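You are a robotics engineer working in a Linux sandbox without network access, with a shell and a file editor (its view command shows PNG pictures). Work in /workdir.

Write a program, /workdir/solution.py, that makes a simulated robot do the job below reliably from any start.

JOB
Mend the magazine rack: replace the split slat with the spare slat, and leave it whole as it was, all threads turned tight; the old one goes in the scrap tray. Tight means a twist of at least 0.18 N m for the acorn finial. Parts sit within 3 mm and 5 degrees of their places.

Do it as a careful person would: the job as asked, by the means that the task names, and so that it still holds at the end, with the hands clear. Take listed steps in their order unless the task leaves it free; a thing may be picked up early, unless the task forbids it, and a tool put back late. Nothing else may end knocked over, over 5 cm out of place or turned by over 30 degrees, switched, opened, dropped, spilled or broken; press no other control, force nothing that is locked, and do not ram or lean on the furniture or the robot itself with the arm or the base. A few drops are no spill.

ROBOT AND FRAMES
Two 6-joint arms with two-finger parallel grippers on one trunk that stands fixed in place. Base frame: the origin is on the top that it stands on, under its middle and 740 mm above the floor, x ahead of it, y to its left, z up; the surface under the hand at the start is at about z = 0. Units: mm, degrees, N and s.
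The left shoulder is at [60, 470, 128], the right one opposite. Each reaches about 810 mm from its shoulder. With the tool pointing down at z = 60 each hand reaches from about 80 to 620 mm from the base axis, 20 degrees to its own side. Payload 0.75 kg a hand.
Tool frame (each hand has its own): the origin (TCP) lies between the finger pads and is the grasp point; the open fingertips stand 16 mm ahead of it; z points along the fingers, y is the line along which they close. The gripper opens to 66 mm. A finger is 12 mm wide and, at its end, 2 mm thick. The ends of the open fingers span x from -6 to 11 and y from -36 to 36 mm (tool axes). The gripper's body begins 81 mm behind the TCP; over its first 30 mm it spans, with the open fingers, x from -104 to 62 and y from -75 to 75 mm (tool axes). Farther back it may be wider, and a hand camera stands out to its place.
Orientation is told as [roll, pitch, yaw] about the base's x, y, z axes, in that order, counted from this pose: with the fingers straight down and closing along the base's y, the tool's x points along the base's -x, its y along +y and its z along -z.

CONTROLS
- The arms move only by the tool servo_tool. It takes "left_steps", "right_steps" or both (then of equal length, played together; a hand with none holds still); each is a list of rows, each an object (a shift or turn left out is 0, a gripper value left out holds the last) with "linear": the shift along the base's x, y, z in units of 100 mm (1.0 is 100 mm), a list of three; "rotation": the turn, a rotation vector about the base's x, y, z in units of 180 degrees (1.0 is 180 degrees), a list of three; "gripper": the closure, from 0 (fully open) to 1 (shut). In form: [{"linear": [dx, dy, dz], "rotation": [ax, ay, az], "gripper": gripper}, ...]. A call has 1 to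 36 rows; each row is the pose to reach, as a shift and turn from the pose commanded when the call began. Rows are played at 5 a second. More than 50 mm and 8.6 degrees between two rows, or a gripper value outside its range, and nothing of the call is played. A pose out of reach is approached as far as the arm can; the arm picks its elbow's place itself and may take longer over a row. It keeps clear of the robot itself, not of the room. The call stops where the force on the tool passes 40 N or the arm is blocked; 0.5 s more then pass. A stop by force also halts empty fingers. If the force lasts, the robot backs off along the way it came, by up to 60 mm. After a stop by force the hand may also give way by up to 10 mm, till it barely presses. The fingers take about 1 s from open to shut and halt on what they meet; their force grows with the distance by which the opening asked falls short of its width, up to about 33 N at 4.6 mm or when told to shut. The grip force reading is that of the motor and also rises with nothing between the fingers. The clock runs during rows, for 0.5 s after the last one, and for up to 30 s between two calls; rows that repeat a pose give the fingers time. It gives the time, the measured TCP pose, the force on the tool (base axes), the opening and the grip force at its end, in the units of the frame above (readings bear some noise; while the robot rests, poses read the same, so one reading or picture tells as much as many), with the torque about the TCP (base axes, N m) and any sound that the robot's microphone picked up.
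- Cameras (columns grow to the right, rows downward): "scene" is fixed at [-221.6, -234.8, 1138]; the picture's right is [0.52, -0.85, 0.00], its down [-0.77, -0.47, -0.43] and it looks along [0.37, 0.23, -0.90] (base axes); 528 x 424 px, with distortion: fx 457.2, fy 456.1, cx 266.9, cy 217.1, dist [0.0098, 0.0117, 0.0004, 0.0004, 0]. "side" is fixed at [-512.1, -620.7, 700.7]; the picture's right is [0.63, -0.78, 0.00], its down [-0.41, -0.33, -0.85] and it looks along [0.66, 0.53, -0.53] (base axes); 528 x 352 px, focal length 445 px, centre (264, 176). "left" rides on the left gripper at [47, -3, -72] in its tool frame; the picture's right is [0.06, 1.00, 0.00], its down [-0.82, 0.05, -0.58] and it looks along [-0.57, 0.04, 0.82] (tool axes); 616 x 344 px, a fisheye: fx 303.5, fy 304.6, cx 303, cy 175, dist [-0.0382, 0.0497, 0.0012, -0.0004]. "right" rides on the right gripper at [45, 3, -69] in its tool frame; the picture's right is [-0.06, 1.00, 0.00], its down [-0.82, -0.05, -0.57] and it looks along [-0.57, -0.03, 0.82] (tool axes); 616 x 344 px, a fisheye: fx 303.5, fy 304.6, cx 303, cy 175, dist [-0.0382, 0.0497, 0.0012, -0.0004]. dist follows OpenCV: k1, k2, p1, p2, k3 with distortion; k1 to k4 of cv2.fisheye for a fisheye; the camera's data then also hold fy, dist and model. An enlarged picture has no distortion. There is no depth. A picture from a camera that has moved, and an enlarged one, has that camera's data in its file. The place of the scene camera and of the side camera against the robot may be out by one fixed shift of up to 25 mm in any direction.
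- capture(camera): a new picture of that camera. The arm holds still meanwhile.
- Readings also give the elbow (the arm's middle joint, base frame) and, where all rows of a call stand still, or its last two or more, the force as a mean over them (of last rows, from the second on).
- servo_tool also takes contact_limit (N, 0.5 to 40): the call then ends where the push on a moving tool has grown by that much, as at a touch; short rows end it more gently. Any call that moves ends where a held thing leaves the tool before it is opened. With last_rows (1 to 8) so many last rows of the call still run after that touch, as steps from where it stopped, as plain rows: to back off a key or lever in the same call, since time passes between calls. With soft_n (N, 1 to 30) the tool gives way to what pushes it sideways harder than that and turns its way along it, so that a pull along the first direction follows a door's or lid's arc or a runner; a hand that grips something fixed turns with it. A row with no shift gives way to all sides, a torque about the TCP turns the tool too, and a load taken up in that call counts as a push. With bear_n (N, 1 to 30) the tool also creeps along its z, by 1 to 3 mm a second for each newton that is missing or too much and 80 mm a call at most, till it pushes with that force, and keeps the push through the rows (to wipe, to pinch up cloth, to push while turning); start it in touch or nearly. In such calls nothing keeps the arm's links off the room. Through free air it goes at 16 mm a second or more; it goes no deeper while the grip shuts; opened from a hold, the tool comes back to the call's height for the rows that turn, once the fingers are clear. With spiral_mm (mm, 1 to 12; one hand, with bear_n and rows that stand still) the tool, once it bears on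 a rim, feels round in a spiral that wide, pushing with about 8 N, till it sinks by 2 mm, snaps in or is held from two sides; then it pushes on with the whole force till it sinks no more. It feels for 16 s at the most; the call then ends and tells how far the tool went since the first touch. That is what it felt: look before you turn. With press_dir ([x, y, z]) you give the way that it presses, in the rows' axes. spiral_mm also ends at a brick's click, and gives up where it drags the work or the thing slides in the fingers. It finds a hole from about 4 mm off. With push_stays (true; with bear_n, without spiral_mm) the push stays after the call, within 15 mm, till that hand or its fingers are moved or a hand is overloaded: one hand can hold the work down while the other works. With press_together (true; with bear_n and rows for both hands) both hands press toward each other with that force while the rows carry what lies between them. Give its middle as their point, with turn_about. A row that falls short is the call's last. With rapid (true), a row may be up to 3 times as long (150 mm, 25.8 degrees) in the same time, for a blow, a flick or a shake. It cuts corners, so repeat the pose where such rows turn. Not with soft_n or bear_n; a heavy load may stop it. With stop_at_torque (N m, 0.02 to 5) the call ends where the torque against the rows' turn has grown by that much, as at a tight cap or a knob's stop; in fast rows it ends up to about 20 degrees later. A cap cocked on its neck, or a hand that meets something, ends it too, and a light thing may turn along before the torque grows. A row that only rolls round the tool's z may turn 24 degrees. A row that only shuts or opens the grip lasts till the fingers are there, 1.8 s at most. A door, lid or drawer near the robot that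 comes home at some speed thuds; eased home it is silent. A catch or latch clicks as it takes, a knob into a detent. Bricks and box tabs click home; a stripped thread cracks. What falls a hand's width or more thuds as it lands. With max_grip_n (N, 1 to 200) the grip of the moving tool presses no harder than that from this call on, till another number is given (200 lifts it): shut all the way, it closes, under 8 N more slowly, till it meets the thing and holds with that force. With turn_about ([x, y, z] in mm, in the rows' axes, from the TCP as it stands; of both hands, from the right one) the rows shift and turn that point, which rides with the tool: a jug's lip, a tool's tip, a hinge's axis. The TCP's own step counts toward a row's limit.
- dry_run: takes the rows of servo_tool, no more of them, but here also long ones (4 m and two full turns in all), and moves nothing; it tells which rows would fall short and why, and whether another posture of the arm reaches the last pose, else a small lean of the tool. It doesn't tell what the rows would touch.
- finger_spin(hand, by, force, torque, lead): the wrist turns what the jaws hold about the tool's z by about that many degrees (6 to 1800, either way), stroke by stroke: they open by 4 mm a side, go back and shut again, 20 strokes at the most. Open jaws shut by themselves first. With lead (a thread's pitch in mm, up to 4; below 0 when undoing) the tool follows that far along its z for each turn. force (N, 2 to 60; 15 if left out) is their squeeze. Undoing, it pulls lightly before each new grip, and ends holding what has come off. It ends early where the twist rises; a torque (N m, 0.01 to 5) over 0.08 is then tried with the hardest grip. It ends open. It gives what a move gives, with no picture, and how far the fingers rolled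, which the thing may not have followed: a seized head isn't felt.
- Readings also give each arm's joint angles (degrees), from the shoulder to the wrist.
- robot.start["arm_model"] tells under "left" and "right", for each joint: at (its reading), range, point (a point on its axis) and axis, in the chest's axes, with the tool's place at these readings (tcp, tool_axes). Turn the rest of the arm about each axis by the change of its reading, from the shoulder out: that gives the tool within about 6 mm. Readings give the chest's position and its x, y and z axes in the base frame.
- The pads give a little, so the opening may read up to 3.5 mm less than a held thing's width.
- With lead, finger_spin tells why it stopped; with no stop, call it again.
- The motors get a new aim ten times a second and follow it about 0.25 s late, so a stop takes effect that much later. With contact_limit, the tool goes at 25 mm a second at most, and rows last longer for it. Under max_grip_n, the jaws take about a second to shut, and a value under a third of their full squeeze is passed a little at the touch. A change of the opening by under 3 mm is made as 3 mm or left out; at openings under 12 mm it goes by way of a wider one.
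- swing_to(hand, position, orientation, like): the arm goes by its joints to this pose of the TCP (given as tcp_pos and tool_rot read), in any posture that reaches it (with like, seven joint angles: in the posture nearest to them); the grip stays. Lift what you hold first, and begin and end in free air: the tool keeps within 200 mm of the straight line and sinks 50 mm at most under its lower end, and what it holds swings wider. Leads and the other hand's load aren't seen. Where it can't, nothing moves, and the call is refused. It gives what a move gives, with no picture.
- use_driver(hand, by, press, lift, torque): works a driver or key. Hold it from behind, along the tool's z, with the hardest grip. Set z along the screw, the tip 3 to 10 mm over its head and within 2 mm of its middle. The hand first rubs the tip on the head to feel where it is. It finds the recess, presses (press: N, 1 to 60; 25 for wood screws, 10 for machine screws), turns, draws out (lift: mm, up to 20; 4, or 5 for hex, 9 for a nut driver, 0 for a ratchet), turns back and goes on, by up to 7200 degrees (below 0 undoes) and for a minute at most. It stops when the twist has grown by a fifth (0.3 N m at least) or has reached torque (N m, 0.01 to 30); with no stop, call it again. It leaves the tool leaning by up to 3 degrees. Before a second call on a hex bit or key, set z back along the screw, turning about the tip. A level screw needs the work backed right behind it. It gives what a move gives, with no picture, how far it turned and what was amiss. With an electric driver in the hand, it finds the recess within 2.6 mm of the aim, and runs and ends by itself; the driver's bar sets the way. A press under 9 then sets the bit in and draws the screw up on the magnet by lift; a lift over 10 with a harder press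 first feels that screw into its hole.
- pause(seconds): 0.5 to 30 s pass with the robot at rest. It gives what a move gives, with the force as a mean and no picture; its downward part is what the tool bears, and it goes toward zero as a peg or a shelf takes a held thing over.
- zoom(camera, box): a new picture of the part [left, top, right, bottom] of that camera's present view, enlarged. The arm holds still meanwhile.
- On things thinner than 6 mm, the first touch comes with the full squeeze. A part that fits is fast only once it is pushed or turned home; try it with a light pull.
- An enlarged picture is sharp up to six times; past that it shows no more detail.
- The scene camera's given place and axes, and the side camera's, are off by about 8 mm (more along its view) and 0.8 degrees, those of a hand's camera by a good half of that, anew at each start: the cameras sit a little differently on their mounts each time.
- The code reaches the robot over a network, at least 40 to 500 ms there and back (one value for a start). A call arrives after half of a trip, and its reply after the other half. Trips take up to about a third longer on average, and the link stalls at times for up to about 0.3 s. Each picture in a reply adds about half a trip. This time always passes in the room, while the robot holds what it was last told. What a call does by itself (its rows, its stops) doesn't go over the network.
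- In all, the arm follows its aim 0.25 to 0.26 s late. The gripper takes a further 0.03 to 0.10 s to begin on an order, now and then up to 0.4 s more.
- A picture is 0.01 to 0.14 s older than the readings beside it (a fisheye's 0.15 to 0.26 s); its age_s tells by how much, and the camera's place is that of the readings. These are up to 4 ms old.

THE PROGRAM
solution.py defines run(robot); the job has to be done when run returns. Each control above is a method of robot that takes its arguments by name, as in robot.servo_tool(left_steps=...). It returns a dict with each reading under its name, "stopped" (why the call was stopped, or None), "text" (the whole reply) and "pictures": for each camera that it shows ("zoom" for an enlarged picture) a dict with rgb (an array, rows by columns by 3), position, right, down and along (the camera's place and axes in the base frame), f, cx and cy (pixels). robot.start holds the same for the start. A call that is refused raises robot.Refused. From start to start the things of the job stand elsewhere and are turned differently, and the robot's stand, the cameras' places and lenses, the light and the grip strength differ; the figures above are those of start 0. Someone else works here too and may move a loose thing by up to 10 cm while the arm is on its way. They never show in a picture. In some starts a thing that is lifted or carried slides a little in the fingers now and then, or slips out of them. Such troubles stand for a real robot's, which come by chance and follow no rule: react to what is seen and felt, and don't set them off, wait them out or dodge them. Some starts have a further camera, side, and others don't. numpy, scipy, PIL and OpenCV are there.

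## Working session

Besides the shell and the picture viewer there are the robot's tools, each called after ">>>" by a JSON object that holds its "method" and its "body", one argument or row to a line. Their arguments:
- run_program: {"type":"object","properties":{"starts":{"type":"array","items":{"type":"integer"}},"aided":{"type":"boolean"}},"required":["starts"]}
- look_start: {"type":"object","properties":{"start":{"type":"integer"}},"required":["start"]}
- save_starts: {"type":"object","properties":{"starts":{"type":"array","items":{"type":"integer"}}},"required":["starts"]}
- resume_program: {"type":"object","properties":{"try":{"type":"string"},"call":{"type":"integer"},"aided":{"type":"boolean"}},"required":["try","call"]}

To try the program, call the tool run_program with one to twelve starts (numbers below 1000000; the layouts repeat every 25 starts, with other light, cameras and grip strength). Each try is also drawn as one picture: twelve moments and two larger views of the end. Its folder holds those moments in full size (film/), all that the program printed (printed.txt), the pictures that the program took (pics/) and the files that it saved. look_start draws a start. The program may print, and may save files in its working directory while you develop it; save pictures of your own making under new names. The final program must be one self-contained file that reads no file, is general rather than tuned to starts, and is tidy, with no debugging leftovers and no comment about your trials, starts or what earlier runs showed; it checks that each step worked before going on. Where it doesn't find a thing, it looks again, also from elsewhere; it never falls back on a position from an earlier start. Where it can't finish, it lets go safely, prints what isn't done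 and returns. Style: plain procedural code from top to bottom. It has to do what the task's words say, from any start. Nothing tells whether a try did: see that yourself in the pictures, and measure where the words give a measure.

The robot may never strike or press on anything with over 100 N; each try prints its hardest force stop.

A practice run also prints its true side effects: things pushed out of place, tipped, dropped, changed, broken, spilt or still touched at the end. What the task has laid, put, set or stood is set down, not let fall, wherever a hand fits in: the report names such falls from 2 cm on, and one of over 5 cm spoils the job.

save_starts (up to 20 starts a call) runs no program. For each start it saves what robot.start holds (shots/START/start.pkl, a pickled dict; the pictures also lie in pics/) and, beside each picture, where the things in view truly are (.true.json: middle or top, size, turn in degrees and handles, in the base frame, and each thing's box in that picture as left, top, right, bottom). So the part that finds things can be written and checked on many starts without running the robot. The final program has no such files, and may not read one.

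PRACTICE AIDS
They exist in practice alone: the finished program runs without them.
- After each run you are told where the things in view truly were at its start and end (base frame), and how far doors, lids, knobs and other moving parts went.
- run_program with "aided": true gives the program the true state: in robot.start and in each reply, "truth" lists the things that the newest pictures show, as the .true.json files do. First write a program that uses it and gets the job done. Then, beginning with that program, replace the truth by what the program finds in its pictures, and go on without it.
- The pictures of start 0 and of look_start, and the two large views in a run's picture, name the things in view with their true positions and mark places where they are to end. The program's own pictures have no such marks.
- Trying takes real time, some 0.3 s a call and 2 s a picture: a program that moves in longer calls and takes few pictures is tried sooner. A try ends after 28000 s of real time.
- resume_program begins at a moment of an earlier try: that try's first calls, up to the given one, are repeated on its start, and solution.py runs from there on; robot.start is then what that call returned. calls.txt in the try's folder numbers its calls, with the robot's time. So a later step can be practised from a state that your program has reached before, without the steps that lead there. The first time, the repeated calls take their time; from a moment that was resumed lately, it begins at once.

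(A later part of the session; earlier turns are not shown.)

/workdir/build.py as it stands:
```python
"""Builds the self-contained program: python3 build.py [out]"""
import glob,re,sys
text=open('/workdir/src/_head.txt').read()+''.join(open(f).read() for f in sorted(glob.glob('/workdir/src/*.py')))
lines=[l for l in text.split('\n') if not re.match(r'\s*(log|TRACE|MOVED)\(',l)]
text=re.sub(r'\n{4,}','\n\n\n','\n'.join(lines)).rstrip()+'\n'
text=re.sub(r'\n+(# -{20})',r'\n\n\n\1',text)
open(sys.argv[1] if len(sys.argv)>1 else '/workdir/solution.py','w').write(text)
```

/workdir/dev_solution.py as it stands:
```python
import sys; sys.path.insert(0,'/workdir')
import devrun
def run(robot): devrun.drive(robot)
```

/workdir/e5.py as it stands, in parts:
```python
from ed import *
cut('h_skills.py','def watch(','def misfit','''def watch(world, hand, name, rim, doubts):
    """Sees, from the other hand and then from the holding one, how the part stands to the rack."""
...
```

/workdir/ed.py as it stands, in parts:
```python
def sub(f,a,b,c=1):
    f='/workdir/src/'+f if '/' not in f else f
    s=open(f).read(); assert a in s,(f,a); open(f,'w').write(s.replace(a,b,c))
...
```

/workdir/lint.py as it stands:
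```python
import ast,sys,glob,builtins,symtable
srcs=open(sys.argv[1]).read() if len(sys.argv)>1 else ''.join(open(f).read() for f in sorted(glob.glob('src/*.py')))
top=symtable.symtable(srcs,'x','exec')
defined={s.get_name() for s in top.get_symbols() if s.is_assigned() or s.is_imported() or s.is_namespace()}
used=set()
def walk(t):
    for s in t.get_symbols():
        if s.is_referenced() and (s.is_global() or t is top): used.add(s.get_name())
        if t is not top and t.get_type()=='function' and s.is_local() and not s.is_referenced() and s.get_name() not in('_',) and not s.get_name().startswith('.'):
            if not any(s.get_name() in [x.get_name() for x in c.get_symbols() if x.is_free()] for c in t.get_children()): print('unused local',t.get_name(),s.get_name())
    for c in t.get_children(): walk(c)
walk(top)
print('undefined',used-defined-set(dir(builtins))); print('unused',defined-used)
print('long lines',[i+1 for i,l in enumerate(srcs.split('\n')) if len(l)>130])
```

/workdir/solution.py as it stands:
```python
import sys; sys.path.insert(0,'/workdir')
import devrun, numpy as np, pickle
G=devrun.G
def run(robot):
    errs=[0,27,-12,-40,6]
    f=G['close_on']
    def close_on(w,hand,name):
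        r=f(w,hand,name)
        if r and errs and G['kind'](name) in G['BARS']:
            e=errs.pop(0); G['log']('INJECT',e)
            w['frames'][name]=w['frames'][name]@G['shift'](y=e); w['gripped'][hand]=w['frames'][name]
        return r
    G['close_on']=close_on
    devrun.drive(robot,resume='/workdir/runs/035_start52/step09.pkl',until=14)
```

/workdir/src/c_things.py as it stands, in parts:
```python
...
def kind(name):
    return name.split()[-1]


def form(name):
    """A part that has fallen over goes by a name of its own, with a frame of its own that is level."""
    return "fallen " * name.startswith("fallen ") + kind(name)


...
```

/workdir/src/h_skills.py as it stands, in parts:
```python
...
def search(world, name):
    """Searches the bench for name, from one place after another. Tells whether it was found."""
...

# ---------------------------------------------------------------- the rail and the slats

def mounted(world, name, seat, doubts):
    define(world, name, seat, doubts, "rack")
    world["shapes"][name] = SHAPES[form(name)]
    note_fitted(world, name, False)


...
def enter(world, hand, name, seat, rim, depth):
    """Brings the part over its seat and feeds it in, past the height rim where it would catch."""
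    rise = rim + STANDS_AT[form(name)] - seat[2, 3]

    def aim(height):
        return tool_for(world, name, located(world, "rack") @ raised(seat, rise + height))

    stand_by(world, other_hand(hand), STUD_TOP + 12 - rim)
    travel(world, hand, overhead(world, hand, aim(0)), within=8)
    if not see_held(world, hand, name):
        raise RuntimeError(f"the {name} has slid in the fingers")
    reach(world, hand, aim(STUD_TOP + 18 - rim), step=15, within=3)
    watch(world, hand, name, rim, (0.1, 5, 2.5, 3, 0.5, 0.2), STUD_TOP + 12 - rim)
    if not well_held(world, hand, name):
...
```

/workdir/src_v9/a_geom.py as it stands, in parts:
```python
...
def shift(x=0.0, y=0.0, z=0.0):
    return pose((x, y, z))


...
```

```bash
cd /workdir && python3 - <<'E'
s=open('t33.py').read()
s=s.replace("""        if l.startswith('GRIP'): hand='left' if re.search(r'\\d left \\[',l) else 'right'
""","""        if l.startswith('mv '): last=l.split()[2]
        m=re.match(r'  see \\d+ (\\w+) camera f303 (.*) share',l)
        if m and m[2]!='rack' and kind: hand=m[1]
""")
open('t33.py','w').write(s)
E
python3 t33.py 028 029 035 036 034
```

```text
slat left 105 14 ok: hover [-0.07  0.   -0.31 -0.01] down [-0.84  1.33 -1.32  1.26] [0.23 0.7  0.36 0.78]
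    home [-0.57  0.63 -1.05  0.61] [0.18 0.8  0.42 0.81]
       028_start15 0 [ 0.04 -0.87  9.03  0.09 -0.88  7.07] [ -0.59  -0.04  -2.72  -1.28  -0.23 -12.72]
       028_start15 0 [-0.47 -0.38  5.76 -0.9  -0.38  6.09] [ -0.5   -0.15  -2.41  -1.24  -0.27 -10.29]
       029_start16 0 [ 0.84 -0.83  3.58 -0.73 -0.83  3.53] [ -0.28  -0.5   -2.18  -1.65  -0.84 -15.4 ]
       029_start16 1 [0.06 0.39 3.86 0.45 0.38 5.86] [-0.49  0.71 -3.18  2.06  0.69 -1.05]
       029_start16 2 [-0.45 -0.37  2.62  0.12 -0.37  4.21] [ -0.71   0.23  -2.58  -1.51  -0.39 -20.55]
       029_start22 0 [-0.29 -1.08  4.51 -0.46 -1.08  5.34] [ -0.56   0.32  -2.55  -1.04  -0.29 -20.35]
       035_start51 0 [ 1.   -0.79  7.33  0.87 -0.79  6.88] [ -0.05   0.01  -1.96  -0.66  -0.33 -15.29]
       035_start52 0 [ 0.87 -0.08  4.58  0.76 -0.08  4.39] [ -0.95   1.65 -11.11   1.72   1.43  -0.61]
       035_start55 0 [ 0.35  0.23  8.14 -0.25  0.23  7.43] [ -0.5    0.42  -2.23  -1.49  -0.09 -18.51]
       035_start55 1 [-0.32 -0.83  5.31 -0.52 -0.83  4.95] [ -0.67   0.05  -1.79  -1.96  -0.27 -14.5 ]
       035_start55 2 [ 0.34 -0.2   6.86 -0.32 -0.2   5.39] [ 0.07  0.49 -1.81  0.56  0.49 -1.99]
       035_start55 3 [ 0.9  -0.23  4.87 -0.5  -0.23  5.31] [ -0.48  -0.26  -2.07  -1.87  -0.54 -13.98]
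       035_start55 4 [-0.11 -0.91  2.6   0.33 -0.92  4.47] [-1.14  0.39 -3.62  0.93  0.38 -1.32]
       035_start60 0 [-0.26 -0.65  5.83 -0.06 -0.65  5.07] [ -0.82   0.23  -1.69  -1.36  -0.05 -13.66]
slat right 40 3 ok: hover [ 0.03 -0.12 -0.17 -0.12] down [-0.41  0.34 -0.8   0.31] [0.48 0.87 0.36 0.85]
    home [-0.13  0.41 -0.64  0.4 ] [0.52 0.67 0.42 0.67]
       028_start10 0 [-0.32 -0.17 11.48 -0.12 -0.17 10.1 ] [ 3.73 -4.56 28.76  0.57 -5.25 10.1 ]
       028_start10 1 [ 0.47  0.02 13.02  0.57  0.   10.13] [ 0.51 23.3   6.38 -0.96 22.74 23.4 ]
       035_start49 0 [ 0.3  -0.37  6.89 -0.11 -0.37  5.79] [ -0.07   0.97  -2.77  -0.63   0.57 -17.09]
rail left 36 4 ok: hover [-0.11  0.2  -0.19  0.2 ] down [-1.11  2.59 -1.05  2.57] [0.58 0.54 0.38 0.54]
    home [-0.45  1.64 -1.44  1.64] [0.32 0.3  0.37 0.3 ]
       029_start10 0 [-0.08 -0.37  6.34 -0.34 -0.37  5.36] [-0.7  -0.66 -1.5  -1.55 -0.66 -1.33]
       029_start10 1 [-0.36 -0.15  6.91 -0.66 -0.16  5.66] [-0.46  1.29 -2.8  -1.    1.29 -2.56]
       029_start10 2 [-0.65 -0.23  6.35  0.39 -0.23  4.99] [-2.91 -0.41 -1.58 -1.45 -0.42 -1.68]
       034_start23 0 [-0.12 -0.51  4.41 -0.62 -0.52  5.05] [ 0.18 -0.84 -1.52 -1.97 -0.85 -1.43]
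finial left 35 1 ok: hover [-0.05 -0.13 -0.05 -0.13] down [-0.44  0.1  -0.44  0.1 ] [0.15 0.13 0.15 0.13]
       035_start59 0 [ 0.06 -0.56  6.34  0.06 -0.56  6.34] [-2.32 -0.7  -0.82 -2.32 -0.7  -0.82]
finial right 35 10 ok: hover [-0.02 -0.12 -0.02 -0.12] down [-0.38 -0.32 -0.38 -0.32] [0.39 0.13 0.39 0.13]
       028_start11 0 [0.63 0.5  3.45 0.63 0.5  3.45] [ 0.44 -0.75 -0.5   0.44 -0.75 -0.5 ]
       028_start14 0 [-0.56 -0.26  6.04 -0.56 -0.26  6.04] [-2.46 -1.36 -0.6  -2.46 -1.36 -0.6 ]
       028_start2 0 [ 0.55 -0.64  4.17  0.55 -0.64  4.17] [ 1.55 -1.29 -0.56  1.55 -1.29 -0.56]
       028_start8 0 [-0.31 -0.19  6.13 -0.31 -0.19  6.13] [-0.57  0.33 -1.44 -0.57  0.33 -1.44]
       029_start17 0 [-1.02 -0.1   5.73 -1.02 -0.1   5.73] [-2.64 -0.23 -0.79 -2.64 -0.23 -0.79]
       029_start23 0 [-0.52 -0.9   6.16 -0.52 -0.9   6.16] [ 1.49 -0.22 -0.94  1.49 -0.22 -0.94]
       029_start24 0 [-0.66  0.46  5.92 -0.66  0.46  5.92] [-1.21 -1.56 -0.95 -1.21 -1.56 -0.95]
       035_start59 0 [ 0.97 -0.16  6.23  0.97 -0.16  6.23] [ 1.13 -0.68 -0.58  1.13 -0.68 -0.58]
       035_start59 1 [0.04 0.3  5.71 0.04 0.3  5.71] [ 1.19  0.5  -0.59  1.19  0.5  -0.59]
       035_start60 0 [-0.42 -0.49  6.32 -0.42 -0.49  6.32] [-1.3  -1.16 -0.99 -1.3  -1.16 -0.99]
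```

```bash
cd /workdir && python3 - <<'E'
from ed import *
sub('h_skills.py','''    rise = rim + STANDS_AT[form(name)] - seat[2, 3]

''','''    rise = rim + STANDS_AT[form(name)] - seat[2, 3]
    seat = shift(*np.multiply(SEEN_OFF[kind(name)], (1, SIDE[hand]))) @ seat

''')
sub('h_skills.py','''# ---------------------------------------------------------------- the rail and the slats

''','''# ---------------------------------------------------------------- the rail and the slats

# By how much a seated part seems to lie off its seat, in the rack's axes (as when the left hand holds it).
SEEN_OFF = {"slat": (-0.6, 0.5), "rail": (-0.8, 1.0), "finial": (-0.4, 0.0)}


''')
E
for r in runs/035*; do echo $r; grep 'STROKE\|TWISTS' $r/log.txt | awk '/STROKE/{printf "%s ", $6} /TWISTS/{print}' | tr -d ']' ; done | cut -c1-200
```

```text
runs/035_start45
0.0 0.01 0.05 0.02 0.05 0.06 0.06 -0.19 TWISTS [0.17 0.24 0.26 0.32 0.36
0.09 0.03 0.05 0.04 0.04 0.04 0.03 -0.18 TWISTS [0.14 0.15 0.26 0.26 0.32 0.33 0.34 0.38
runs/035_start49
0.05 0.04 0.01 0.08 0.02 0.07 0.07 -0.22 TWISTS [0.25 0.24 0.28 0.35
0.05 0.04 0.02 0.05 0.03 0.02 0.03 -0.14 TWISTS [0.2  0.22 0.28 0.31 0.3  0.35 0.36
runs/035_start51
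0.03 0.1 -0.02 0.07 0.02 0.03 0.05 -0.23 TWISTS [0.22 0.29 0.34 0.36
0.02 0.05 0.05 0.03 0.05 0.0 0.05 -0.14 TWISTS [0.18 0.17 0.19 0.26 0.31 0.37
runs/035_start52
0.06 0.06 0.04 0.03 0.04 0.05 0.02 -0.15 TWISTS [0.14 0.23 0.26 0.26 0.33 0.38
0.08 0.05 0.05 0.03 0.04 0.04 -0.01 -0.09 TWISTS [0.17 0.21 0.23 0.28 0.29 0.37
runs/035_start53
0.06 0.05 0.04 0.05 0.02 0.04 -0.03 -0.19 TWISTS [0.19 0.27 0.25 0.32 0.38
0.06 0.06 0.04 0.04 0.0 0.02 0.04 -0.17 TWISTS [0.23 0.22 0.26 0.3  0.38
runs/035_start54
0.0 0.0 0.06 0.02 0.07 0.03 0.11 -0.18 TWISTS [0.18 0.31 0.25 0.31 0.36
0.03 0.02 0.0 0.02 0.03 0.08 0.04 -0.16 TWISTS [0.2  0.24 0.3  0.34 0.36
runs/035_start55
0.01 0.06 0.02 0.04 0.02 0.02 0.05 -0.2 TWISTS [0.21 0.25 0.29 0.32 0.26 0.33 0.38
0.02 0.03 0.02 0.0 -0.02 0.02 0.03 0.24 -0.24 TWISTS [0.26 0.27 0.31 0.33 0.39
runs/035_start56
0.07 0.04 0.04 0.05 0.06 0.02 0.01 -0.23 TWISTS [0.32 0.34 0.41
0.06 0.02 0.04 0.02 0.09 0.03 0.05 -0.17 TWISTS [0.18 0.23 0.27 0.27 0.37
runs/035_start57
0.03 0.03 0.05 0.03 0.09 0.04 0.06 -0.12 TWISTS [0.19 0.19 0.24 0.22 0.32 0.29 0.43
0.05 0.03 0.06 0.03 0.0 0.03 0.01 -0.19 TWISTS [0.2  0.24 0.28 0.3  0.34 0.42
runs/035_start58
0.02 0.06 0.07 0.06 0.05 0.05 0.03 -0.15 TWISTS [0.19 0.27 0.24 0.33 0.38
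0.03 0.06 0.06 0.07 0.03 0.06 0.05 -0.18 TWISTS [0.25 0.24 0.3  0.29 0.34 0.38
runs/035_start59
0.05 0.03 0.09 0.06 0.04 0.01 0.02 -0.2 TWISTS [0.2  0.24 0.27 0.32 0.38
0.06 0.03 0.0 0.05 0.02 -0.01 0.03 -0.15 TWISTS [0.2  0.22 0.27 0.34 0.38
runs/035_start60
0.07 0.08 0.05 0.04 0.08 0.1 0.02 -0.19 TWISTS [0.23 0.22 0.27 0.29 0.35
0.03 0.06 0.01 0.05 0.07 0.0 0.06 0.16 -0.18 TWISTS [0.2  0.2  0.29 0.36
```

```bash
cd /workdir && cp solution.py test_inject.py && cp dev_solution.py solution.py && rm -rf src_v10 && cp -r src src_v10; python3 build.py >/dev/null && python3 lint.py solution.py; cp dev_solution.py solution.py; df -h /workdir | tail -1
```

```text
unused local block ys
unused local block zs
unused local lathed angles
unused local fit stage
unused local fit own
unused local finger_solids opening
unused local edge_points spacing
unused local in_the_way name
unused local in_the_way back
unused local play first
unused local against_bench world
unused local against_bench points
unused local likeness unmasked
unused local likely_places world
unused local likely_places picture
unused local likely_places image
unused local likely_places score
unused local spot fallen
unused local obstacles without
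unused local ways_to_take hand
unused local parking_place grid
unused local working_leeway world
unused local working_leeway racks
unused local home_places world
unused local places_clear_of world
unused local places_clear_of hand
unused local places_clear_of name
unused local places_clear_of tool
unused local look picture
unused local blemishes zs
unused local watch y
unused local watch heights
unused local look_in_seat points
undefined set()
unused {'side', 'run'}
long lines []
/dev/vda        252G   13G   69G  16% /
```

>>> {"method": "run_program", "body": {
  "starts": [61,62,63,64,65,66,67,68,69,70,71,72],
  "aided": true
}}

```text
start 61: the program ran to its end; ended at 1752 s after 877 calls; force stops 0; side effects: wr frame was pushed out of place; picture: runs/037_start61/film.png
truly, at the start (base frame, mm): ash slat middle [128.0, -100.0, 56.0], turned -90.0 degrees; ash slat middle [128.0, -100.0, 81.0], turned -90.0 degrees; spare slat middle [104.0, -324.0, 12.0], turned 180.0 degrees; ash slat middle [128.0, -100.0, 131.0], turned -90.0 degrees; ash slat middle [128.0, -100.0, 156.0], turned -90.0 degrees; ash slat middle [128.0, -100.0, 181.0], turned -90.0 degrees; top rail middle [128.0, -100.0, 204.0], turned -90.0 degrees; acorn finial middle [128.0, 36.0, 231.0], turned -90.0 degrees; acorn finial middle [128.0, -236.0, 231.0], turned -90.0 degrees; split slat middle [128.0, -100.0, 106.0], turned -90.0 degrees; scrap top [180.0, 210.0, 4.0], turned -90.0 degrees; magazine rack middle [191.0, -100.0, 125.0], turned -90.0 degrees; leaflet middle [424.0, -514.0, 133.0], turned -93.0 degrees; scrap tray middle [180.0, 210.0, 18.0], turned -90.0 degrees; carpenter pencil middle [589.0, 407.0, 4.0], turned -84.0 degrees
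truly, at the end (base frame, mm): ash slat middle [204.0, -24.0, 56.0], turned -90.0 degrees; ash slat middle [204.0, -24.0, 81.0], turned -90.0 degrees; spare slat middle [205.0, -24.0, 106.0], turned -90.0 degrees; ash slat middle [205.0, -24.0, 131.0], turned -90.0 degrees; ash slat middle [205.0, -24.0, 156.0], turned -90.0 degrees; ash slat middle [368.0, 487.0, 12.0], turned 0.0 degrees; top rail middle [498.0, 268.0, 8.0], turned -90.0 degrees; acorn finial middle [407.0, 257.0, 19.0], turned 152.0 degrees; acorn finial middle [446.0, -220.0, 19.0], turned 107.0 degrees; split slat middle [180.0, 221.0, 16.0], turned 180.0 degrees; scrap top [180.0, 210.0, 4.0], turned -90.0 degrees; leaflet middle [424.0, -514.0, 133.0], turned -93.0 degrees; scrap tray middle [180.0, 210.0, 18.0], turned -90.0 degrees; magazine rack middle [268.0, -24.0, 125.0], turned -90.0 degrees
Trying to fit the number 4 slat: the number 4 slat has slid in the fingers
Trying to fit the number 4 slat: the number 4 slat has slid in the fingers
Trying to fit the number 5 slat: the number 5 slat has slid in the fingers
Trying to fit the number 5 slat: the number 5 slat has slid in the fingers
Trying to fit the number 5 slat: the number 5 slat has slid in the fingers
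Trying to fit the number 5 slat: the number 5 slat has slid in the fingers
Trying to fit the number 6 slat: the number 6 slat has slid in the fingers
Trying to fit the number 6 slat: the number 6 slat has slid in the fingers
Trying to fit the number 6 slat: the number 6 slat has slid in the fingers
Trying to fit the number 6 slat: the number 6 slat has slid in the fingers
Trying to fit the number 6 slat: the number 6 slat has slid in the fingers
Trying to fit the number 6 slat: the number 6 slat has slid in the fingers
Trying to fit the number 6 slat: the number 6 slat has slid in the fingers
Trying to fit the number 6 slat: the number 6 slat has slid in the fingers
Not done: fit the number 6 slat; fit the top rail; fit the left finial; fit the right finial; slide the rack back

start 62: the program ran to its end; ended at 751 s after 380 calls; force stops 0; side effects: wr frame was pushed out of place; wr slat2 is still touched; picture: runs/037_start62/film.png
truly, at the start (base frame, mm): ash slat middle [78.0, -100.0, 56.0], turned -90.0 degrees; ash slat middle [78.0, -100.0, 81.0], turned -90.0 degrees; spare slat middle [78.0, -330.0, 12.0], turned -10.0 degrees; ash slat middle [78.0, -100.0, 131.0], turned -90.0 degrees; ash slat middle [78.0, -100.0, 156.0], turned -90.0 degrees; ash slat middle [78.0, -100.0, 181.0], turned -90.0 degrees; top rail middle [78.0, -100.0, 204.0], turned -90.0 degrees; acorn finial middle [78.0, 36.0, 231.0], turned -90.0 degrees; acorn finial middle [78.0, -236.0, 231.0], turned -90.0 degrees; split slat middle [78.0, -100.0, 106.0], turned -90.0 degrees; scrap top [130.0, 210.0, 4.0], turned -90.0 degrees; leaflet middle [414.0, -437.0, 133.0], turned -96.0 degrees; carpenter pencil middle [539.0, 407.0, 4.0], turned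 -84.0 degrees
truly, at the end (base frame, mm): ash slat middle [205.0, -28.0, 56.0], turned -89.0 degrees; ash slat middle [205.0, -28.0, 81.0], turned -89.0 degrees; spare slat middle [194.0, -448.0, 288.0], turned 41.0 degrees; ash slat middle [329.0, 370.0, 12.0], turned 0.0 degrees; ash slat middle [328.0, 420.0, 12.0], turned 0.0 degrees; ash slat middle [368.0, 491.0, 12.0], turned 1.0 degrees; top rail middle [498.0, 271.0, 8.0], turned -90.0 degrees; acorn finial middle [406.0, 261.0, 19.0], turned 157.0 degrees; acorn finial middle [269.0, -306.0, 19.0], turned 105.0 degrees; split slat middle [128.0, 214.0, 16.0], turned 180.0 degrees; scrap top [130.0, 210.0, 4.0], turned -90.0 degrees; leaflet middle [414.0, -437.0, 133.0], turned -96.0 degrees; scrap tray middle [130.0, 210.0, 18.0], turned -90.0 degrees; carpenter pencil middle [539.0, 407.0, 4.0], turned -84.0 degrees; magazine rack middle [268.0, -27.0, 125.0], turned -89.0 degrees
Trying to fit the spare slat: there is no room to set the spare slat down
Trying to fit the spare slat: there is no room to set the spare slat down
Trying to fit the spare slat: there is no room to set the spare slat down
Trying to fit the spare slat: there is no room to set the spare slat down
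Trying to fit the spare slat: there is no room to set the spare slat down
Trying to fit the spare slat: there is no room to set the spare slat down
Trying to fit the spare slat: there is no room to set the spare slat down
Trying to fit the spare slat: there is no room to set the spare slat down
Trying to leave the hands clear: there is no room to set the spare slat down
Trying to leave the hands clear: there is no room to set the spare slat down
Trying to leave the hands clear: there is no room to set the spare slat down
Trying to leave the hands clear: there is no room to set the spare slat down
Trying to leave the hands clear: there is no room to set the spare slat down
Trying to leave the hands clear: there is no room to set the spare slat down
Trying to leave the hands clear: there is no room to set the spare slat down
Trying to leave the hands clear: there is no room to set the spare slat down
Not done: fit the spare slat; fit the number 4 slat; fit the number 5 slat; fit the number 6 slat; fit the top rail; fit the left finial; fit the right finial; slide the rack back

start 63: the program ran to its end; ended at 925 s after 491 calls; force stops 0; side effects: wr frame was pushed out of place; picture: runs/037_start63/film.png
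truly, at the start (base frame, mm): ash slat middle [128.0, -100.0, 56.0], turned -90.0 degrees; ash slat middle [128.0, -100.0, 81.0], turned -90.0 degrees; spare slat middle [126.0, -319.0, 12.0], turned 175.0 degrees; ash slat middle [128.0, -100.0, 131.0], turned -90.0 degrees; ash slat middle [128.0, -100.0, 156.0], turned -90.0 degrees; ash slat middle [128.0, -100.0, 181.0], turned -90.0 degrees; top rail middle [128.0, -100.0, 204.0], turned -90.0 degrees; acorn finial middle [128.0, 36.0, 231.0], turned -90.0 degrees; acorn finial middle [128.0, -236.0, 231.0], turned -90.0 degrees; split slat middle [128.0, -100.0, 106.0], turned -90.0 degrees; scrap top [180.0, 210.0, 4.0], turned -90.0 degrees; magazine rack middle [191.0, -100.0, 125.0], turned -90.0 degrees; leaflet middle [523.0, -506.0, 133.0], turned -93.0 degrees
truly, at the end (base frame, mm): ash slat middle [202.0, -25.0, 56.0], turned -89.0 degrees; ash slat middle [202.0, -25.0, 81.0], turned -89.0 degrees; spare slat middle [126.0, -319.0, 12.0], turned 175.0 degrees; ash slat middle [202.0, -24.0, 131.0], turned -89.0 degrees; ash slat middle [202.0, -24.0, 156.0], turned -89.0 degrees; ash slat middle [202.0, -24.0, 181.0], turned -89.0 degrees; top rail middle [206.0, -25.0, 226.0], turned -91.0 degrees; acorn finial middle [402.0, 260.0, 19.0], turned 151.0 degrees; acorn finial middle [407.0, -238.0, 19.0], turned 107.0 degrees; split slat middle [202.0, -25.0, 106.0], turned -89.0 degrees; scrap top [180.0, 210.0, 4.0], turned -90.0 degrees; leaflet middle [523.0, -506.0, 133.0], turned -93.0 degrees; scrap tray middle [180.0, 210.0, 18.0], turned -90.0 degrees
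Trying to take off the top rail: the top rail slipped out of the fingers
Trying to take off the top rail: the top rail was not found
Trying to take off the top rail: the top rail was not found
Trying to take off the top rail: the top rail was not found
Trying to take off the top rail: the top rail was not found
Trying to take off the top rail: the top rail was not found
Trying to take off the top rail: the top rail was not found
Trying to take off the top rail: the top rail was not found
Not done: take off the top rail; take off the number 6 slat; take off the number 5 slat; take off the number 4 slat; lay the split slat in the scrap tray; fit the spare slat; fit the number 4 slat; fit the number 5 slat; fit the number 6 slat; fit the top rail; fit the left finial; fit the right finial; slide the rack back

start 64: the program ran to its end; ended at 1468 s after 761 calls; force stops 0; side effects: none; picture: runs/037_start64/film.png
truly, at the start (base frame, mm): ash slat middle [78.0, -50.0, 56.0], turned -90.0 degrees; ash slat middle [78.0, -50.0, 81.0], turned -90.0 degrees; spare slat middle [110.0, -304.0, 12.0], turned 13.0 degrees; ash slat middle [78.0, -50.0, 131.0], turned -90.0 degrees; ash slat middle [78.0, -50.0, 156.0], turned -90.0 degrees; ash slat middle [78.0, -50.0, 181.0], turned -90.0 degrees; top rail middle [78.0, -50.0, 204.0], turned -90.0 degrees; acorn finial middle [78.0, 86.0, 231.0], turned -90.0 degrees; acorn finial middle [78.0, -186.0, 231.0], turned -90.0 degrees; split slat middle [78.0, -50.0, 106.0], turned -90.0 degrees; scrap top [130.0, 260.0, 4.0], turned -90.0 degrees; leaflet middle [450.0, -406.0, 133.0], turned -100.0 degrees; magazine rack middle [141.0, -50.0, 125.0], turned -90.0 degrees; carpenter pencil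 middle [539.0, 457.0, 4.0], turned -84.0 degrees; scrap tray middle [130.0, 260.0, 18.0], turned -90.0 degrees
truly, at the end (base frame, mm): ash slat middle [77.0, -51.0, 56.0], turned -90.0 degrees; ash slat middle [77.0, -51.0, 81.0], turned -90.0 degrees; spare slat middle [77.0, -51.0, 106.0], turned -90.0 degrees; ash slat middle [77.0, -51.0, 131.0], turned -90.0 degrees; ash slat middle [77.0, -51.0, 156.0], turned -90.0 degrees; ash slat middle [77.0, -51.0, 181.0], turned -90.0 degrees; top rail middle [77.0, -52.0, 204.0], turned -90.0 degrees; acorn finial middle [77.0, 85.0, 231.0], turned 159.0 degrees; acorn finial middle [77.0, -187.0, 231.0], turned 52.0 degrees; split slat middle [128.0, 258.0, 16.0], turned 180.0 degrees; scrap top [130.0, 260.0, 4.0], turned -90.0 degrees; leaflet middle [450.0, -406.0, 133.0], turned -100.0 degrees; scrap tray middle [130.0, 260.0, 18.0], turned -90.0 degrees; magazine rack middle [140.0, -51.0, 125.0], turned -90.0 degrees
The rack is mended.

start 65: the program ran to its end; ended at 1600 s after 863 calls; force stops 0; side effects: none; picture: runs/037_start65/film.png
truly, at the start (base frame, mm): ash slat middle [128.0, -100.0, 56.0], turned -90.0 degrees; ash slat middle [128.0, -100.0, 81.0], turned -90.0 degrees; spare slat middle [176.0, -330.0, 12.0], turned 179.0 degrees; ash slat middle [128.0, -100.0, 131.0], turned -90.0 degrees; ash slat middle [128.0, -100.0, 156.0], turned -90.0 degrees; ash slat middle [128.0, -100.0, 181.0], turned -90.0 degrees; top rail middle [128.0, -100.0, 204.0], turned -90.0 degrees; acorn finial middle [128.0, 36.0, 231.0], turned -90.0 degrees; acorn finial middle [128.0, -236.0, 231.0], turned -90.0 degrees; split slat middle [128.0, -100.0, 106.0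], turned -90.0 degrees; scrap top [180.0, 210.0, 4.0], turned -90.0 degrees; leaflet middle [474.0, -434.0, 133.0], turned -87.0 degrees; magazine rack middle [191.0, -100.0, 125.0], turned -90.0 degrees
truly, at the end (base frame, mm): ash slat middle [127.0, -101.0, 56.0], turned -90.0 degrees; ash slat middle [127.0, -101.0, 81.0], turned -90.0 degrees; spare slat middle [127.0, -100.0, 106.0], turned 90.0 degrees; ash slat middle [127.0, -101.0, 131.0], turned -90.0 degrees; ash slat middle [128.0, -101.0, 156.0], turned -90.0 degrees; ash slat middle [128.0, -100.0, 181.0], turned -90.0 degrees; top rail middle [128.0, -101.0, 204.0], turned -90.0 degrees; acorn finial middle [128.0, 36.0, 231.0], turned 160.0 degrees; acorn finial middle [127.0, -236.0, 231.0], turned -9.0 degrees; split slat middle [178.0, 221.0, 16.0], turned 180.0 degrees; scrap top [180.0, 210.0, 4.0], turned -90.0 degrees; leaflet middle [474.0, -434.0, 133.0], turned -87.0 degrees; scrap tray middle [180.0, 210.0, 18.0], turned -90.0 degrees; magazine rack middle [190.0, -101.0, 125.0], turned -90.0 degrees
Trying to fit the spare slat: the spare slat slipped out of the fingers
Trying to fit the number 4 slat: the number 4 slat has slid in the fingers
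The rack is mended.

start 66: the program ran to its end; ended at 763 s after 375 calls; force stops 0; side effects: wr frame was pushed out of place; wr slat2 is still touched; picture: runs/037_start66/film.png
truly, at the start (base frame, mm): ash slat middle [78.0, -50.0, 56.0], turned -90.0 degrees; ash slat middle [78.0, -50.0, 81.0], turned -90.0 degrees; spare slat middle [52.0, -336.0, 12.0], turned 11.0 degrees; ash slat middle [78.0, -50.0, 131.0], turned -90.0 degrees; ash slat middle [78.0, -50.0, 156.0], turned -90.0 degrees; ash slat middle [78.0, -50.0, 181.0], turned -90.0 degrees; top rail middle [78.0, -50.0, 204.0], turned -90.0 degrees; acorn finial middle [78.0, 86.0, 231.0], turned -90.0 degrees; acorn finial middle [78.0, -186.0, 231.0], turned -90.0 degrees; split slat middle [78.0, -50.0, 106.0], turned -90.0 degrees; scrap top [130.0, 260.0, 4.0], turned -90.0 degrees; leaflet middle [348.0, -441.0, 133.0], turned -92.0 degrees; magazine rack middle [141.0, -50.0, 125.0], turned -90.0 degrees; carpenter pencil middle [539.0, 457.0, 4.0], turned -84.0 degrees; scrap tray middle [130.0, 260.0, 18.0], turned -90.0 degrees
truly, at the end (base frame, mm): ash slat middle [203.0, -7.0, 56.0], turned -91.0 degrees; ash slat middle [203.0, -7.0, 81.0], turned -91.0 degrees; spare slat middle [201.0, -437.0, 302.0], turned 39.0 degrees; ash slat middle [331.0, 448.0, 12.0], turned 0.0 degrees; ash slat middle [320.0, 407.0, 12.0], turned 0.0 degrees; ash slat middle [359.0, 488.0, 12.0], turned 0.0 degrees; top rail middle [487.0, 268.0, 8.0], turned -90.0 degrees; acorn finial middle [396.0, 258.0, 19.0], turned 148.0 degrees; acorn finial middle [192.0, -257.0, 19.0], turned -84.0 degrees; split slat middle [126.0, 261.0, 16.0], turned 180.0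 degrees; scrap top [130.0, 260.0, 4.0], turned -90.0 degrees; leaflet middle [348.0, -441.0, 133.0], turned -92.0 degrees; scrap tray middle [130.0, 260.0, 18.0], turned -90.0 degrees; carpenter pencil middle [539.0, 457.0, 4.0], turned -84.0 degrees
Trying to fit the spare slat: there is no room to set the spare slat down
Trying to fit the spare slat: there is no room to set the spare slat down
Trying to fit the spare slat: there is no room to set the spare slat down
Trying to fit the spare slat: there is no room to set the spare slat down
Trying to fit the spare slat: there is no room to set the spare slat down
Trying to fit the spare slat: there is no room to set the spare slat down
Trying to fit the spare slat: there is no room to set the spare slat down
Trying to fit the spare slat: there is no room to set the spare slat down
Trying to leave the hands clear: there is no room to set the spare slat down
Trying to leave the hands clear: there is no room to set the spare slat down
Trying to leave the hands clear: there is no room to set the spare slat down
Trying to leave the hands clear: there is no room to set the spare slat down
Trying to leave the hands clear: there is no room to set the spare slat down
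Trying to leave the hands clear: there is no room to set the spare slat down
Trying to leave the hands clear: there is no room to set the spare slat down
Trying to leave the hands clear: there is no room to set the spare slat down
Not done: fit the spare slat; fit the number 4 slat; fit the number 5 slat; fit the number 6 slat; fit the top rail; fit the left finial; fit the right finial; slide the rack back

start 67: the program ran to its end; ended at 1444 s after 789 calls; force stops 0; side effects: none; picture: runs/037_start67/film.png
truly, at the start (base frame, mm): ash slat middle [78.0, -50.0, 56.0], turned -90.0 degrees; ash slat middle [78.0, -50.0, 81.0], turned -90.0 degrees; spare slat middle [54.0, -287.0, 12.0], turned 20.0 degrees; ash slat middle [78.0, -50.0, 131.0], turned -90.0 degrees; ash slat middle [78.0, -50.0, 156.0], turned -90.0 degrees; ash slat middle [78.0, -50.0, 181.0], turned -90.0 degrees; top rail middle [78.0, -50.0, 204.0], turned -90.0 degrees; acorn finial middle [78.0, 86.0, 231.0], turned -90.0 degrees; acorn finial middle [78.0, -186.0, 231.0], turned -90.0 degrees; split slat middle [78.0, -50.0, 106.0], turned -90.0 degrees; scrap top [130.0, 260.0, 4.0], turned -90.0 degrees; leaflet middle [445.0, -301.0, 133.0], turned -80.0 degrees; magazine rack middle [141.0, -50.0, 125.0], turned -90.0 degrees; carpenter pencil middle [539.0, 457.0, 4.0], turned -84.0 degrees; scrap tray middle [130.0, 260.0, 18.0], turned -90.0 degrees
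truly, at the end (base frame, mm): ash slat middle [77.0, -51.0, 56.0], turned -90.0 degrees; ash slat middle [77.0, -51.0, 81.0], turned -90.0 degrees; spare slat middle [77.0, -50.0, 106.0], turned -90.0 degrees; ash slat middle [77.0, -51.0, 131.0], turned -90.0 degrees; ash slat middle [77.0, -51.0, 156.0], turned -90.0 degrees; ash slat middle [77.0, -51.0, 181.0], turned -90.0 degrees; top rail middle [77.0, -51.0, 204.0], turned -90.0 degrees; acorn finial middle [76.0, 85.0, 231.0], turned 132.0 degrees; acorn finial middle [78.0, -187.0, 231.0], turned -59.0 degrees; split slat middle [128.0, 258.0, 16.0], turned 179.0 degrees; scrap top [130.0, 260.0, 4.0], turned -90.0 degrees; leaflet middle [445.0, -301.0, 133.0], turned -80.0 degrees; scrap tray middle [130.0, 260.0, 18.0], turned -90.0 degrees; magazine rack middle [140.0, -50.0, 125.0], turned -90.0 degrees
The rack is mended.

start 68: the program ran to its end; ended at 1430 s after 779 calls; force stops 0; side effects: none; picture: runs/037_start68/film.png
truly, at the start (base frame, mm): ash slat middle [78.0, -50.0, 56.0], turned -90.0 degrees; ash slat middle [78.0, -50.0, 81.0], turned -90.0 degrees; spare slat middle [69.0, -279.0, 12.0], turned -16.0 degrees; ash slat middle [78.0, -50.0, 131.0], turned -90.0 degrees; ash slat middle [78.0, -50.0, 156.0], turned -90.0 degrees; ash slat middle [78.0, -50.0, 181.0], turned -90.0 degrees; top rail middle [78.0, -50.0, 204.0], turned -90.0 degrees; acorn finial middle [78.0, 86.0, 231.0], turned -90.0 degrees; acorn finial middle [78.0, -186.0, 231.0], turned -90.0 degrees; split slat middle [78.0, -50.0, 106.0], turned -90.0 degrees; scrap top [130.0, 260.0, 4.0], turned -90.0 degrees; leaflet middle [475.0, -406.0, 133.0], turned -89.0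 degrees; carpenter pencil middle [539.0, 457.0, 4.0], turned -84.0 degrees; magazine rack middle [141.0, -50.0, 125.0], turned -90.0 degrees; scrap tray middle [130.0, 260.0, 18.0], turned -90.0 degrees
truly, at the end (base frame, mm): ash slat middle [77.0, -50.0, 56.0], turned -90.0 degrees; ash slat middle [77.0, -50.0, 81.0], turned -90.0 degrees; spare slat middle [77.0, -49.0, 106.0], turned -90.0 degrees; ash slat middle [78.0, -50.0, 131.0], turned -90.0 degrees; ash slat middle [78.0, -50.0, 156.0], turned -90.0 degrees; ash slat middle [78.0, -50.0, 181.0], turned -90.0 degrees; top rail middle [78.0, -50.0, 204.0], turned -90.0 degrees; acorn finial middle [77.0, 86.0, 231.0], turned 161.0 degrees; acorn finial middle [78.0, -186.0, 231.0], turned -10.0 degrees; split slat middle [129.0, 257.0, 16.0], turned 180.0 degrees; scrap top [130.0, 260.0, 4.0], turned -90.0 degrees; leaflet middle [475.0, -406.0, 133.0], turned -89.0 degrees; scrap tray middle [130.0, 260.0, 18.0], turned -90.0 degrees; magazine rack middle [140.0, -49.0, 125.0], turned -90.0 degrees; carpenter pencil middle [539.0, 457.0, 4.0], turned -84.0 degrees
The rack is mended.

start 69: the program ran to its end; ended at 1370 s after 800 calls; force stops 0; side effects: none; picture: runs/037_start69/film.png
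truly, at the start (base frame, mm): ash slat middle [128.0, -50.0, 56.0], turned -90.0 degrees; ash slat middle [128.0, -50.0, 81.0], turned -90.0 degrees; spare slat middle [125.0, -290.0, 12.0], turned -21.0 degrees; ash slat middle [128.0, -50.0, 131.0], turned -90.0 degrees; ash slat middle [128.0, -50.0, 156.0], turned -90.0 degrees; ash slat middle [128.0, -50.0, 181.0], turned -90.0 degrees; top rail middle [128.0, -50.0, 204.0], turned -90.0 degrees; acorn finial middle [128.0, 86.0, 231.0], turned -90.0 degrees; acorn finial middle [128.0, -186.0, 231.0], turned -90.0 degrees; split slat middle [128.0, -50.0, 106.0], turned -90.0 degrees; scrap top [180.0, 260.0, 4.0], turned -90.0 degrees; magazine rack middle [191.0, -50.0, 125.0], turned -90.0 degrees; leaflet middle [507.0, -424.0, 133.0], turned -92.0 degrees; scrap tray middle [180.0, 260.0, 18.0], turned -90.0 degrees
truly, at the end (base frame, mm): ash slat middle [129.0, -51.0, 56.0], turned -90.0 degrees; ash slat middle [129.0, -51.0, 81.0], turned -90.0 degrees; spare slat middle [129.0, -50.0, 106.0], turned -90.0 degrees; ash slat middle [129.0, -51.0, 131.0], turned -90.0 degrees; ash slat middle [129.0, -51.0, 156.0], turned -90.0 degrees; ash slat middle [129.0, -51.0, 181.0], turned -90.0 degrees; top rail middle [129.0, -51.0, 204.0], turned -90.0 degrees; acorn finial middle [129.0, 85.0, 231.0], turned 143.0 degrees; acorn finial middle [129.0, -187.0, 231.0], turned 108.0 degrees; split slat middle [179.0, 259.0, 16.0], turned 180.0 degrees; scrap top [180.0, 260.0, 4.0], turned -90.0 degrees; leaflet middle [507.0, -424.0, 133.0], turned -92.0 degrees; scrap tray middle [180.0, 260.0, 18.0], turned -90.0 degrees; magazine rack middle [192.0, -51.0, 125.0], turned -90.0 degrees
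The rack is mended.

start 70: the program ran to its end; ended at 1533 s after 787 calls; force stops 0; side effects: none; picture: runs/037_start70/film.png
truly, at the start (base frame, mm): ash slat middle [128.0, -100.0, 56.0], turned -90.0 degrees; ash slat middle [128.0, -100.0, 81.0], turned -90.0 degrees; spare slat middle [119.0, -317.0, 12.0], turned -180.0 degrees; ash slat middle [128.0, -100.0, 131.0], turned -90.0 degrees; ash slat middle [128.0, -100.0, 156.0], turned -90.0 degrees; ash slat middle [128.0, -100.0, 181.0], turned -90.0 degrees; top rail middle [128.0, -100.0, 204.0], turned -90.0 degrees; acorn finial middle [128.0, 36.0, 231.0], turned -90.0 degrees; acorn finial middle [128.0, -236.0, 231.0], turned -90.0 degrees; split slat middle [128.0, -100.0, 106.0], turned -90.0 degrees; scrap top [180.0, 210.0, 4.0], turned -90.0 degrees; leaflet middle [486.0, -439.0, 133.0], turned -95.0 degrees; magazine rack middle [191.0, -100.0, 125.0], turned -90.0 degrees
truly, at the end (base frame, mm): ash slat middle [127.0, -101.0, 56.0], turned -90.0 degrees; ash slat middle [127.0, -101.0, 81.0], turned -90.0 degrees; spare slat middle [127.0, -101.0, 106.0], turned 90.0 degrees; ash slat middle [127.0, -101.0, 131.0], turned -90.0 degrees; ash slat middle [127.0, -101.0, 156.0], turned -90.0 degrees; ash slat middle [127.0, -101.0, 181.0], turned -90.0 degrees; top rail middle [127.0, -101.0, 204.0], turned -90.0 degrees; acorn finial middle [128.0, 35.0, 231.0], turned 144.0 degrees; acorn finial middle [126.0, -237.0, 231.0], turned 35.0 degrees; split slat middle [182.0, 221.0, 16.0], turned -180.0 degrees; scrap top [180.0, 210.0, 4.0], turned -90.0 degrees; leaflet middle [486.0, -439.0, 133.0], turned -95.0 degrees; magazine rack middle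 [190.0, -101.0, 125.0], turned -90.0 degrees; scrap tray middle [180.0, 210.0, 18.0], turned -90.0 degrees
The rack is mended.

start 71: the program ran to its end; ended at 1290 s after 767 calls; force stops 0; side effects: none; picture: runs/037_start71/film.png
truly, at the start (base frame, mm): ash slat middle [78.0, -50.0, 56.0], turned -90.0 degrees; ash slat middle [78.0, -50.0, 81.0], turned -90.0 degrees; spare slat middle [106.0, -330.0, 12.0], turned -11.0 degrees; ash slat middle [78.0, -50.0, 131.0], turned -90.0 degrees; ash slat middle [78.0, -50.0, 156.0], turned -90.0 degrees; ash slat middle [78.0, -50.0, 181.0], turned -90.0 degrees; top rail middle [78.0, -50.0, 204.0], turned -90.0 degrees; acorn finial middle [78.0, 86.0, 231.0], turned -90.0 degrees; acorn finial middle [78.0, -186.0, 231.0], turned -90.0 degrees; split slat middle [78.0, -50.0, 106.0], turned -90.0 degrees; scrap top [130.0, 260.0, 4.0], turned -90.0 degrees; leaflet middle [384.0, -330.0, 133.0], turned -79.0 degrees; magazine rack middle [141.0, -50.0, 125.0], turned -90.0 degrees; carpenter pencil middle [539.0, 457.0, 4.0], turned -84.0 degrees; scrap tray middle [130.0, 260.0, 18.0], turned -90.0 degrees
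truly, at the end (base frame, mm): ash slat middle [79.0, -49.0, 56.0], turned -90.0 degrees; ash slat middle [79.0, -50.0, 81.0], turned -90.0 degrees; spare slat middle [79.0, -49.0, 106.0], turned -90.0 degrees; ash slat middle [79.0, -50.0, 131.0], turned -90.0 degrees; ash slat middle [79.0, -50.0, 156.0], turned -90.0 degrees; ash slat middle [79.0, -50.0, 181.0], turned -90.0 degrees; top rail middle [79.0, -50.0, 204.0], turned -90.0 degrees; acorn finial middle [79.0, 87.0, 231.0], turned 169.0 degrees; acorn finial middle [79.0, -185.0, 231.0], turned 44.0 degrees; split slat middle [125.0, 260.0, 16.0], turned 180.0 degrees; scrap top [130.0, 260.0, 4.0], turned -90.0 degrees; leaflet middle [384.0, -330.0, 133.0], turned -79.0 degrees; scrap tray middle [130.0, 260.0, 18.0], turned -90.0 degrees; magazine rack middle [142.0, -49.0, 125.0], turned -90.0 degrees
The rack is mended.

start 72: the program ran to its end; ended at 1278 s after 780 calls; force stops 0; side effects: none; picture: runs/037_start72/film.png
truly, at the start (base frame, mm): ash slat middle [128.0, -100.0, 56.0], turned -90.0 degrees; ash slat middle [128.0, -100.0, 81.0], turned -90.0 degrees; spare slat middle [153.0, -323.0, 12.0], turned -175.0 degrees; ash slat middle [128.0, -100.0, 131.0], turned -90.0 degrees; ash slat middle [128.0, -100.0, 156.0], turned -90.0 degrees; ash slat middle [128.0, -100.0, 181.0], turned -90.0 degrees; top rail middle [128.0, -100.0, 204.0], turned -90.0 degrees; acorn finial middle [128.0, 36.0, 231.0], turned -90.0 degrees; acorn finial middle [128.0, -236.0, 231.0], turned -90.0 degrees; split slat middle [128.0, -100.0, 106.0], turned -90.0 degrees; scrap top [180.0, 210.0, 4.0], turned -90.0 degrees; leaflet middle [520.0, -496.0, 133.0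], turned -86.0 degrees; magazine rack middle [191.0, -100.0, 125.0], turned -90.0 degrees
truly, at the end (base frame, mm): ash slat middle [127.0, -99.0, 56.0], turned -90.0 degrees; ash slat middle [127.0, -99.0, 81.0], turned -90.0 degrees; spare slat middle [127.0, -98.0, 106.0], turned 90.0 degrees; ash slat middle [127.0, -99.0, 131.0], turned -90.0 degrees; ash slat middle [127.0, -99.0, 156.0], turned -90.0 degrees; ash slat middle [127.0, -99.0, 181.0], turned -90.0 degrees; top rail middle [127.0, -99.0, 204.0], turned -90.0 degrees; acorn finial middle [128.0, 37.0, 231.0], turned 143.0 degrees; acorn finial middle [126.0, -235.0, 231.0], turned -23.0 degrees; split slat middle [178.0, 223.0, 16.0], turned 180.0 degrees; scrap top [180.0, 210.0, 4.0], turned -90.0 degrees; leaflet middle [520.0, -496.0, 133.0], turned -86.0 degrees; scrap tray middle [180.0, 210.0, 18.0], turned -90.0 degrees; magazine rack middle [190.0, -99.0, 125.0], turned -90.0 degrees
The rack is mended.
```

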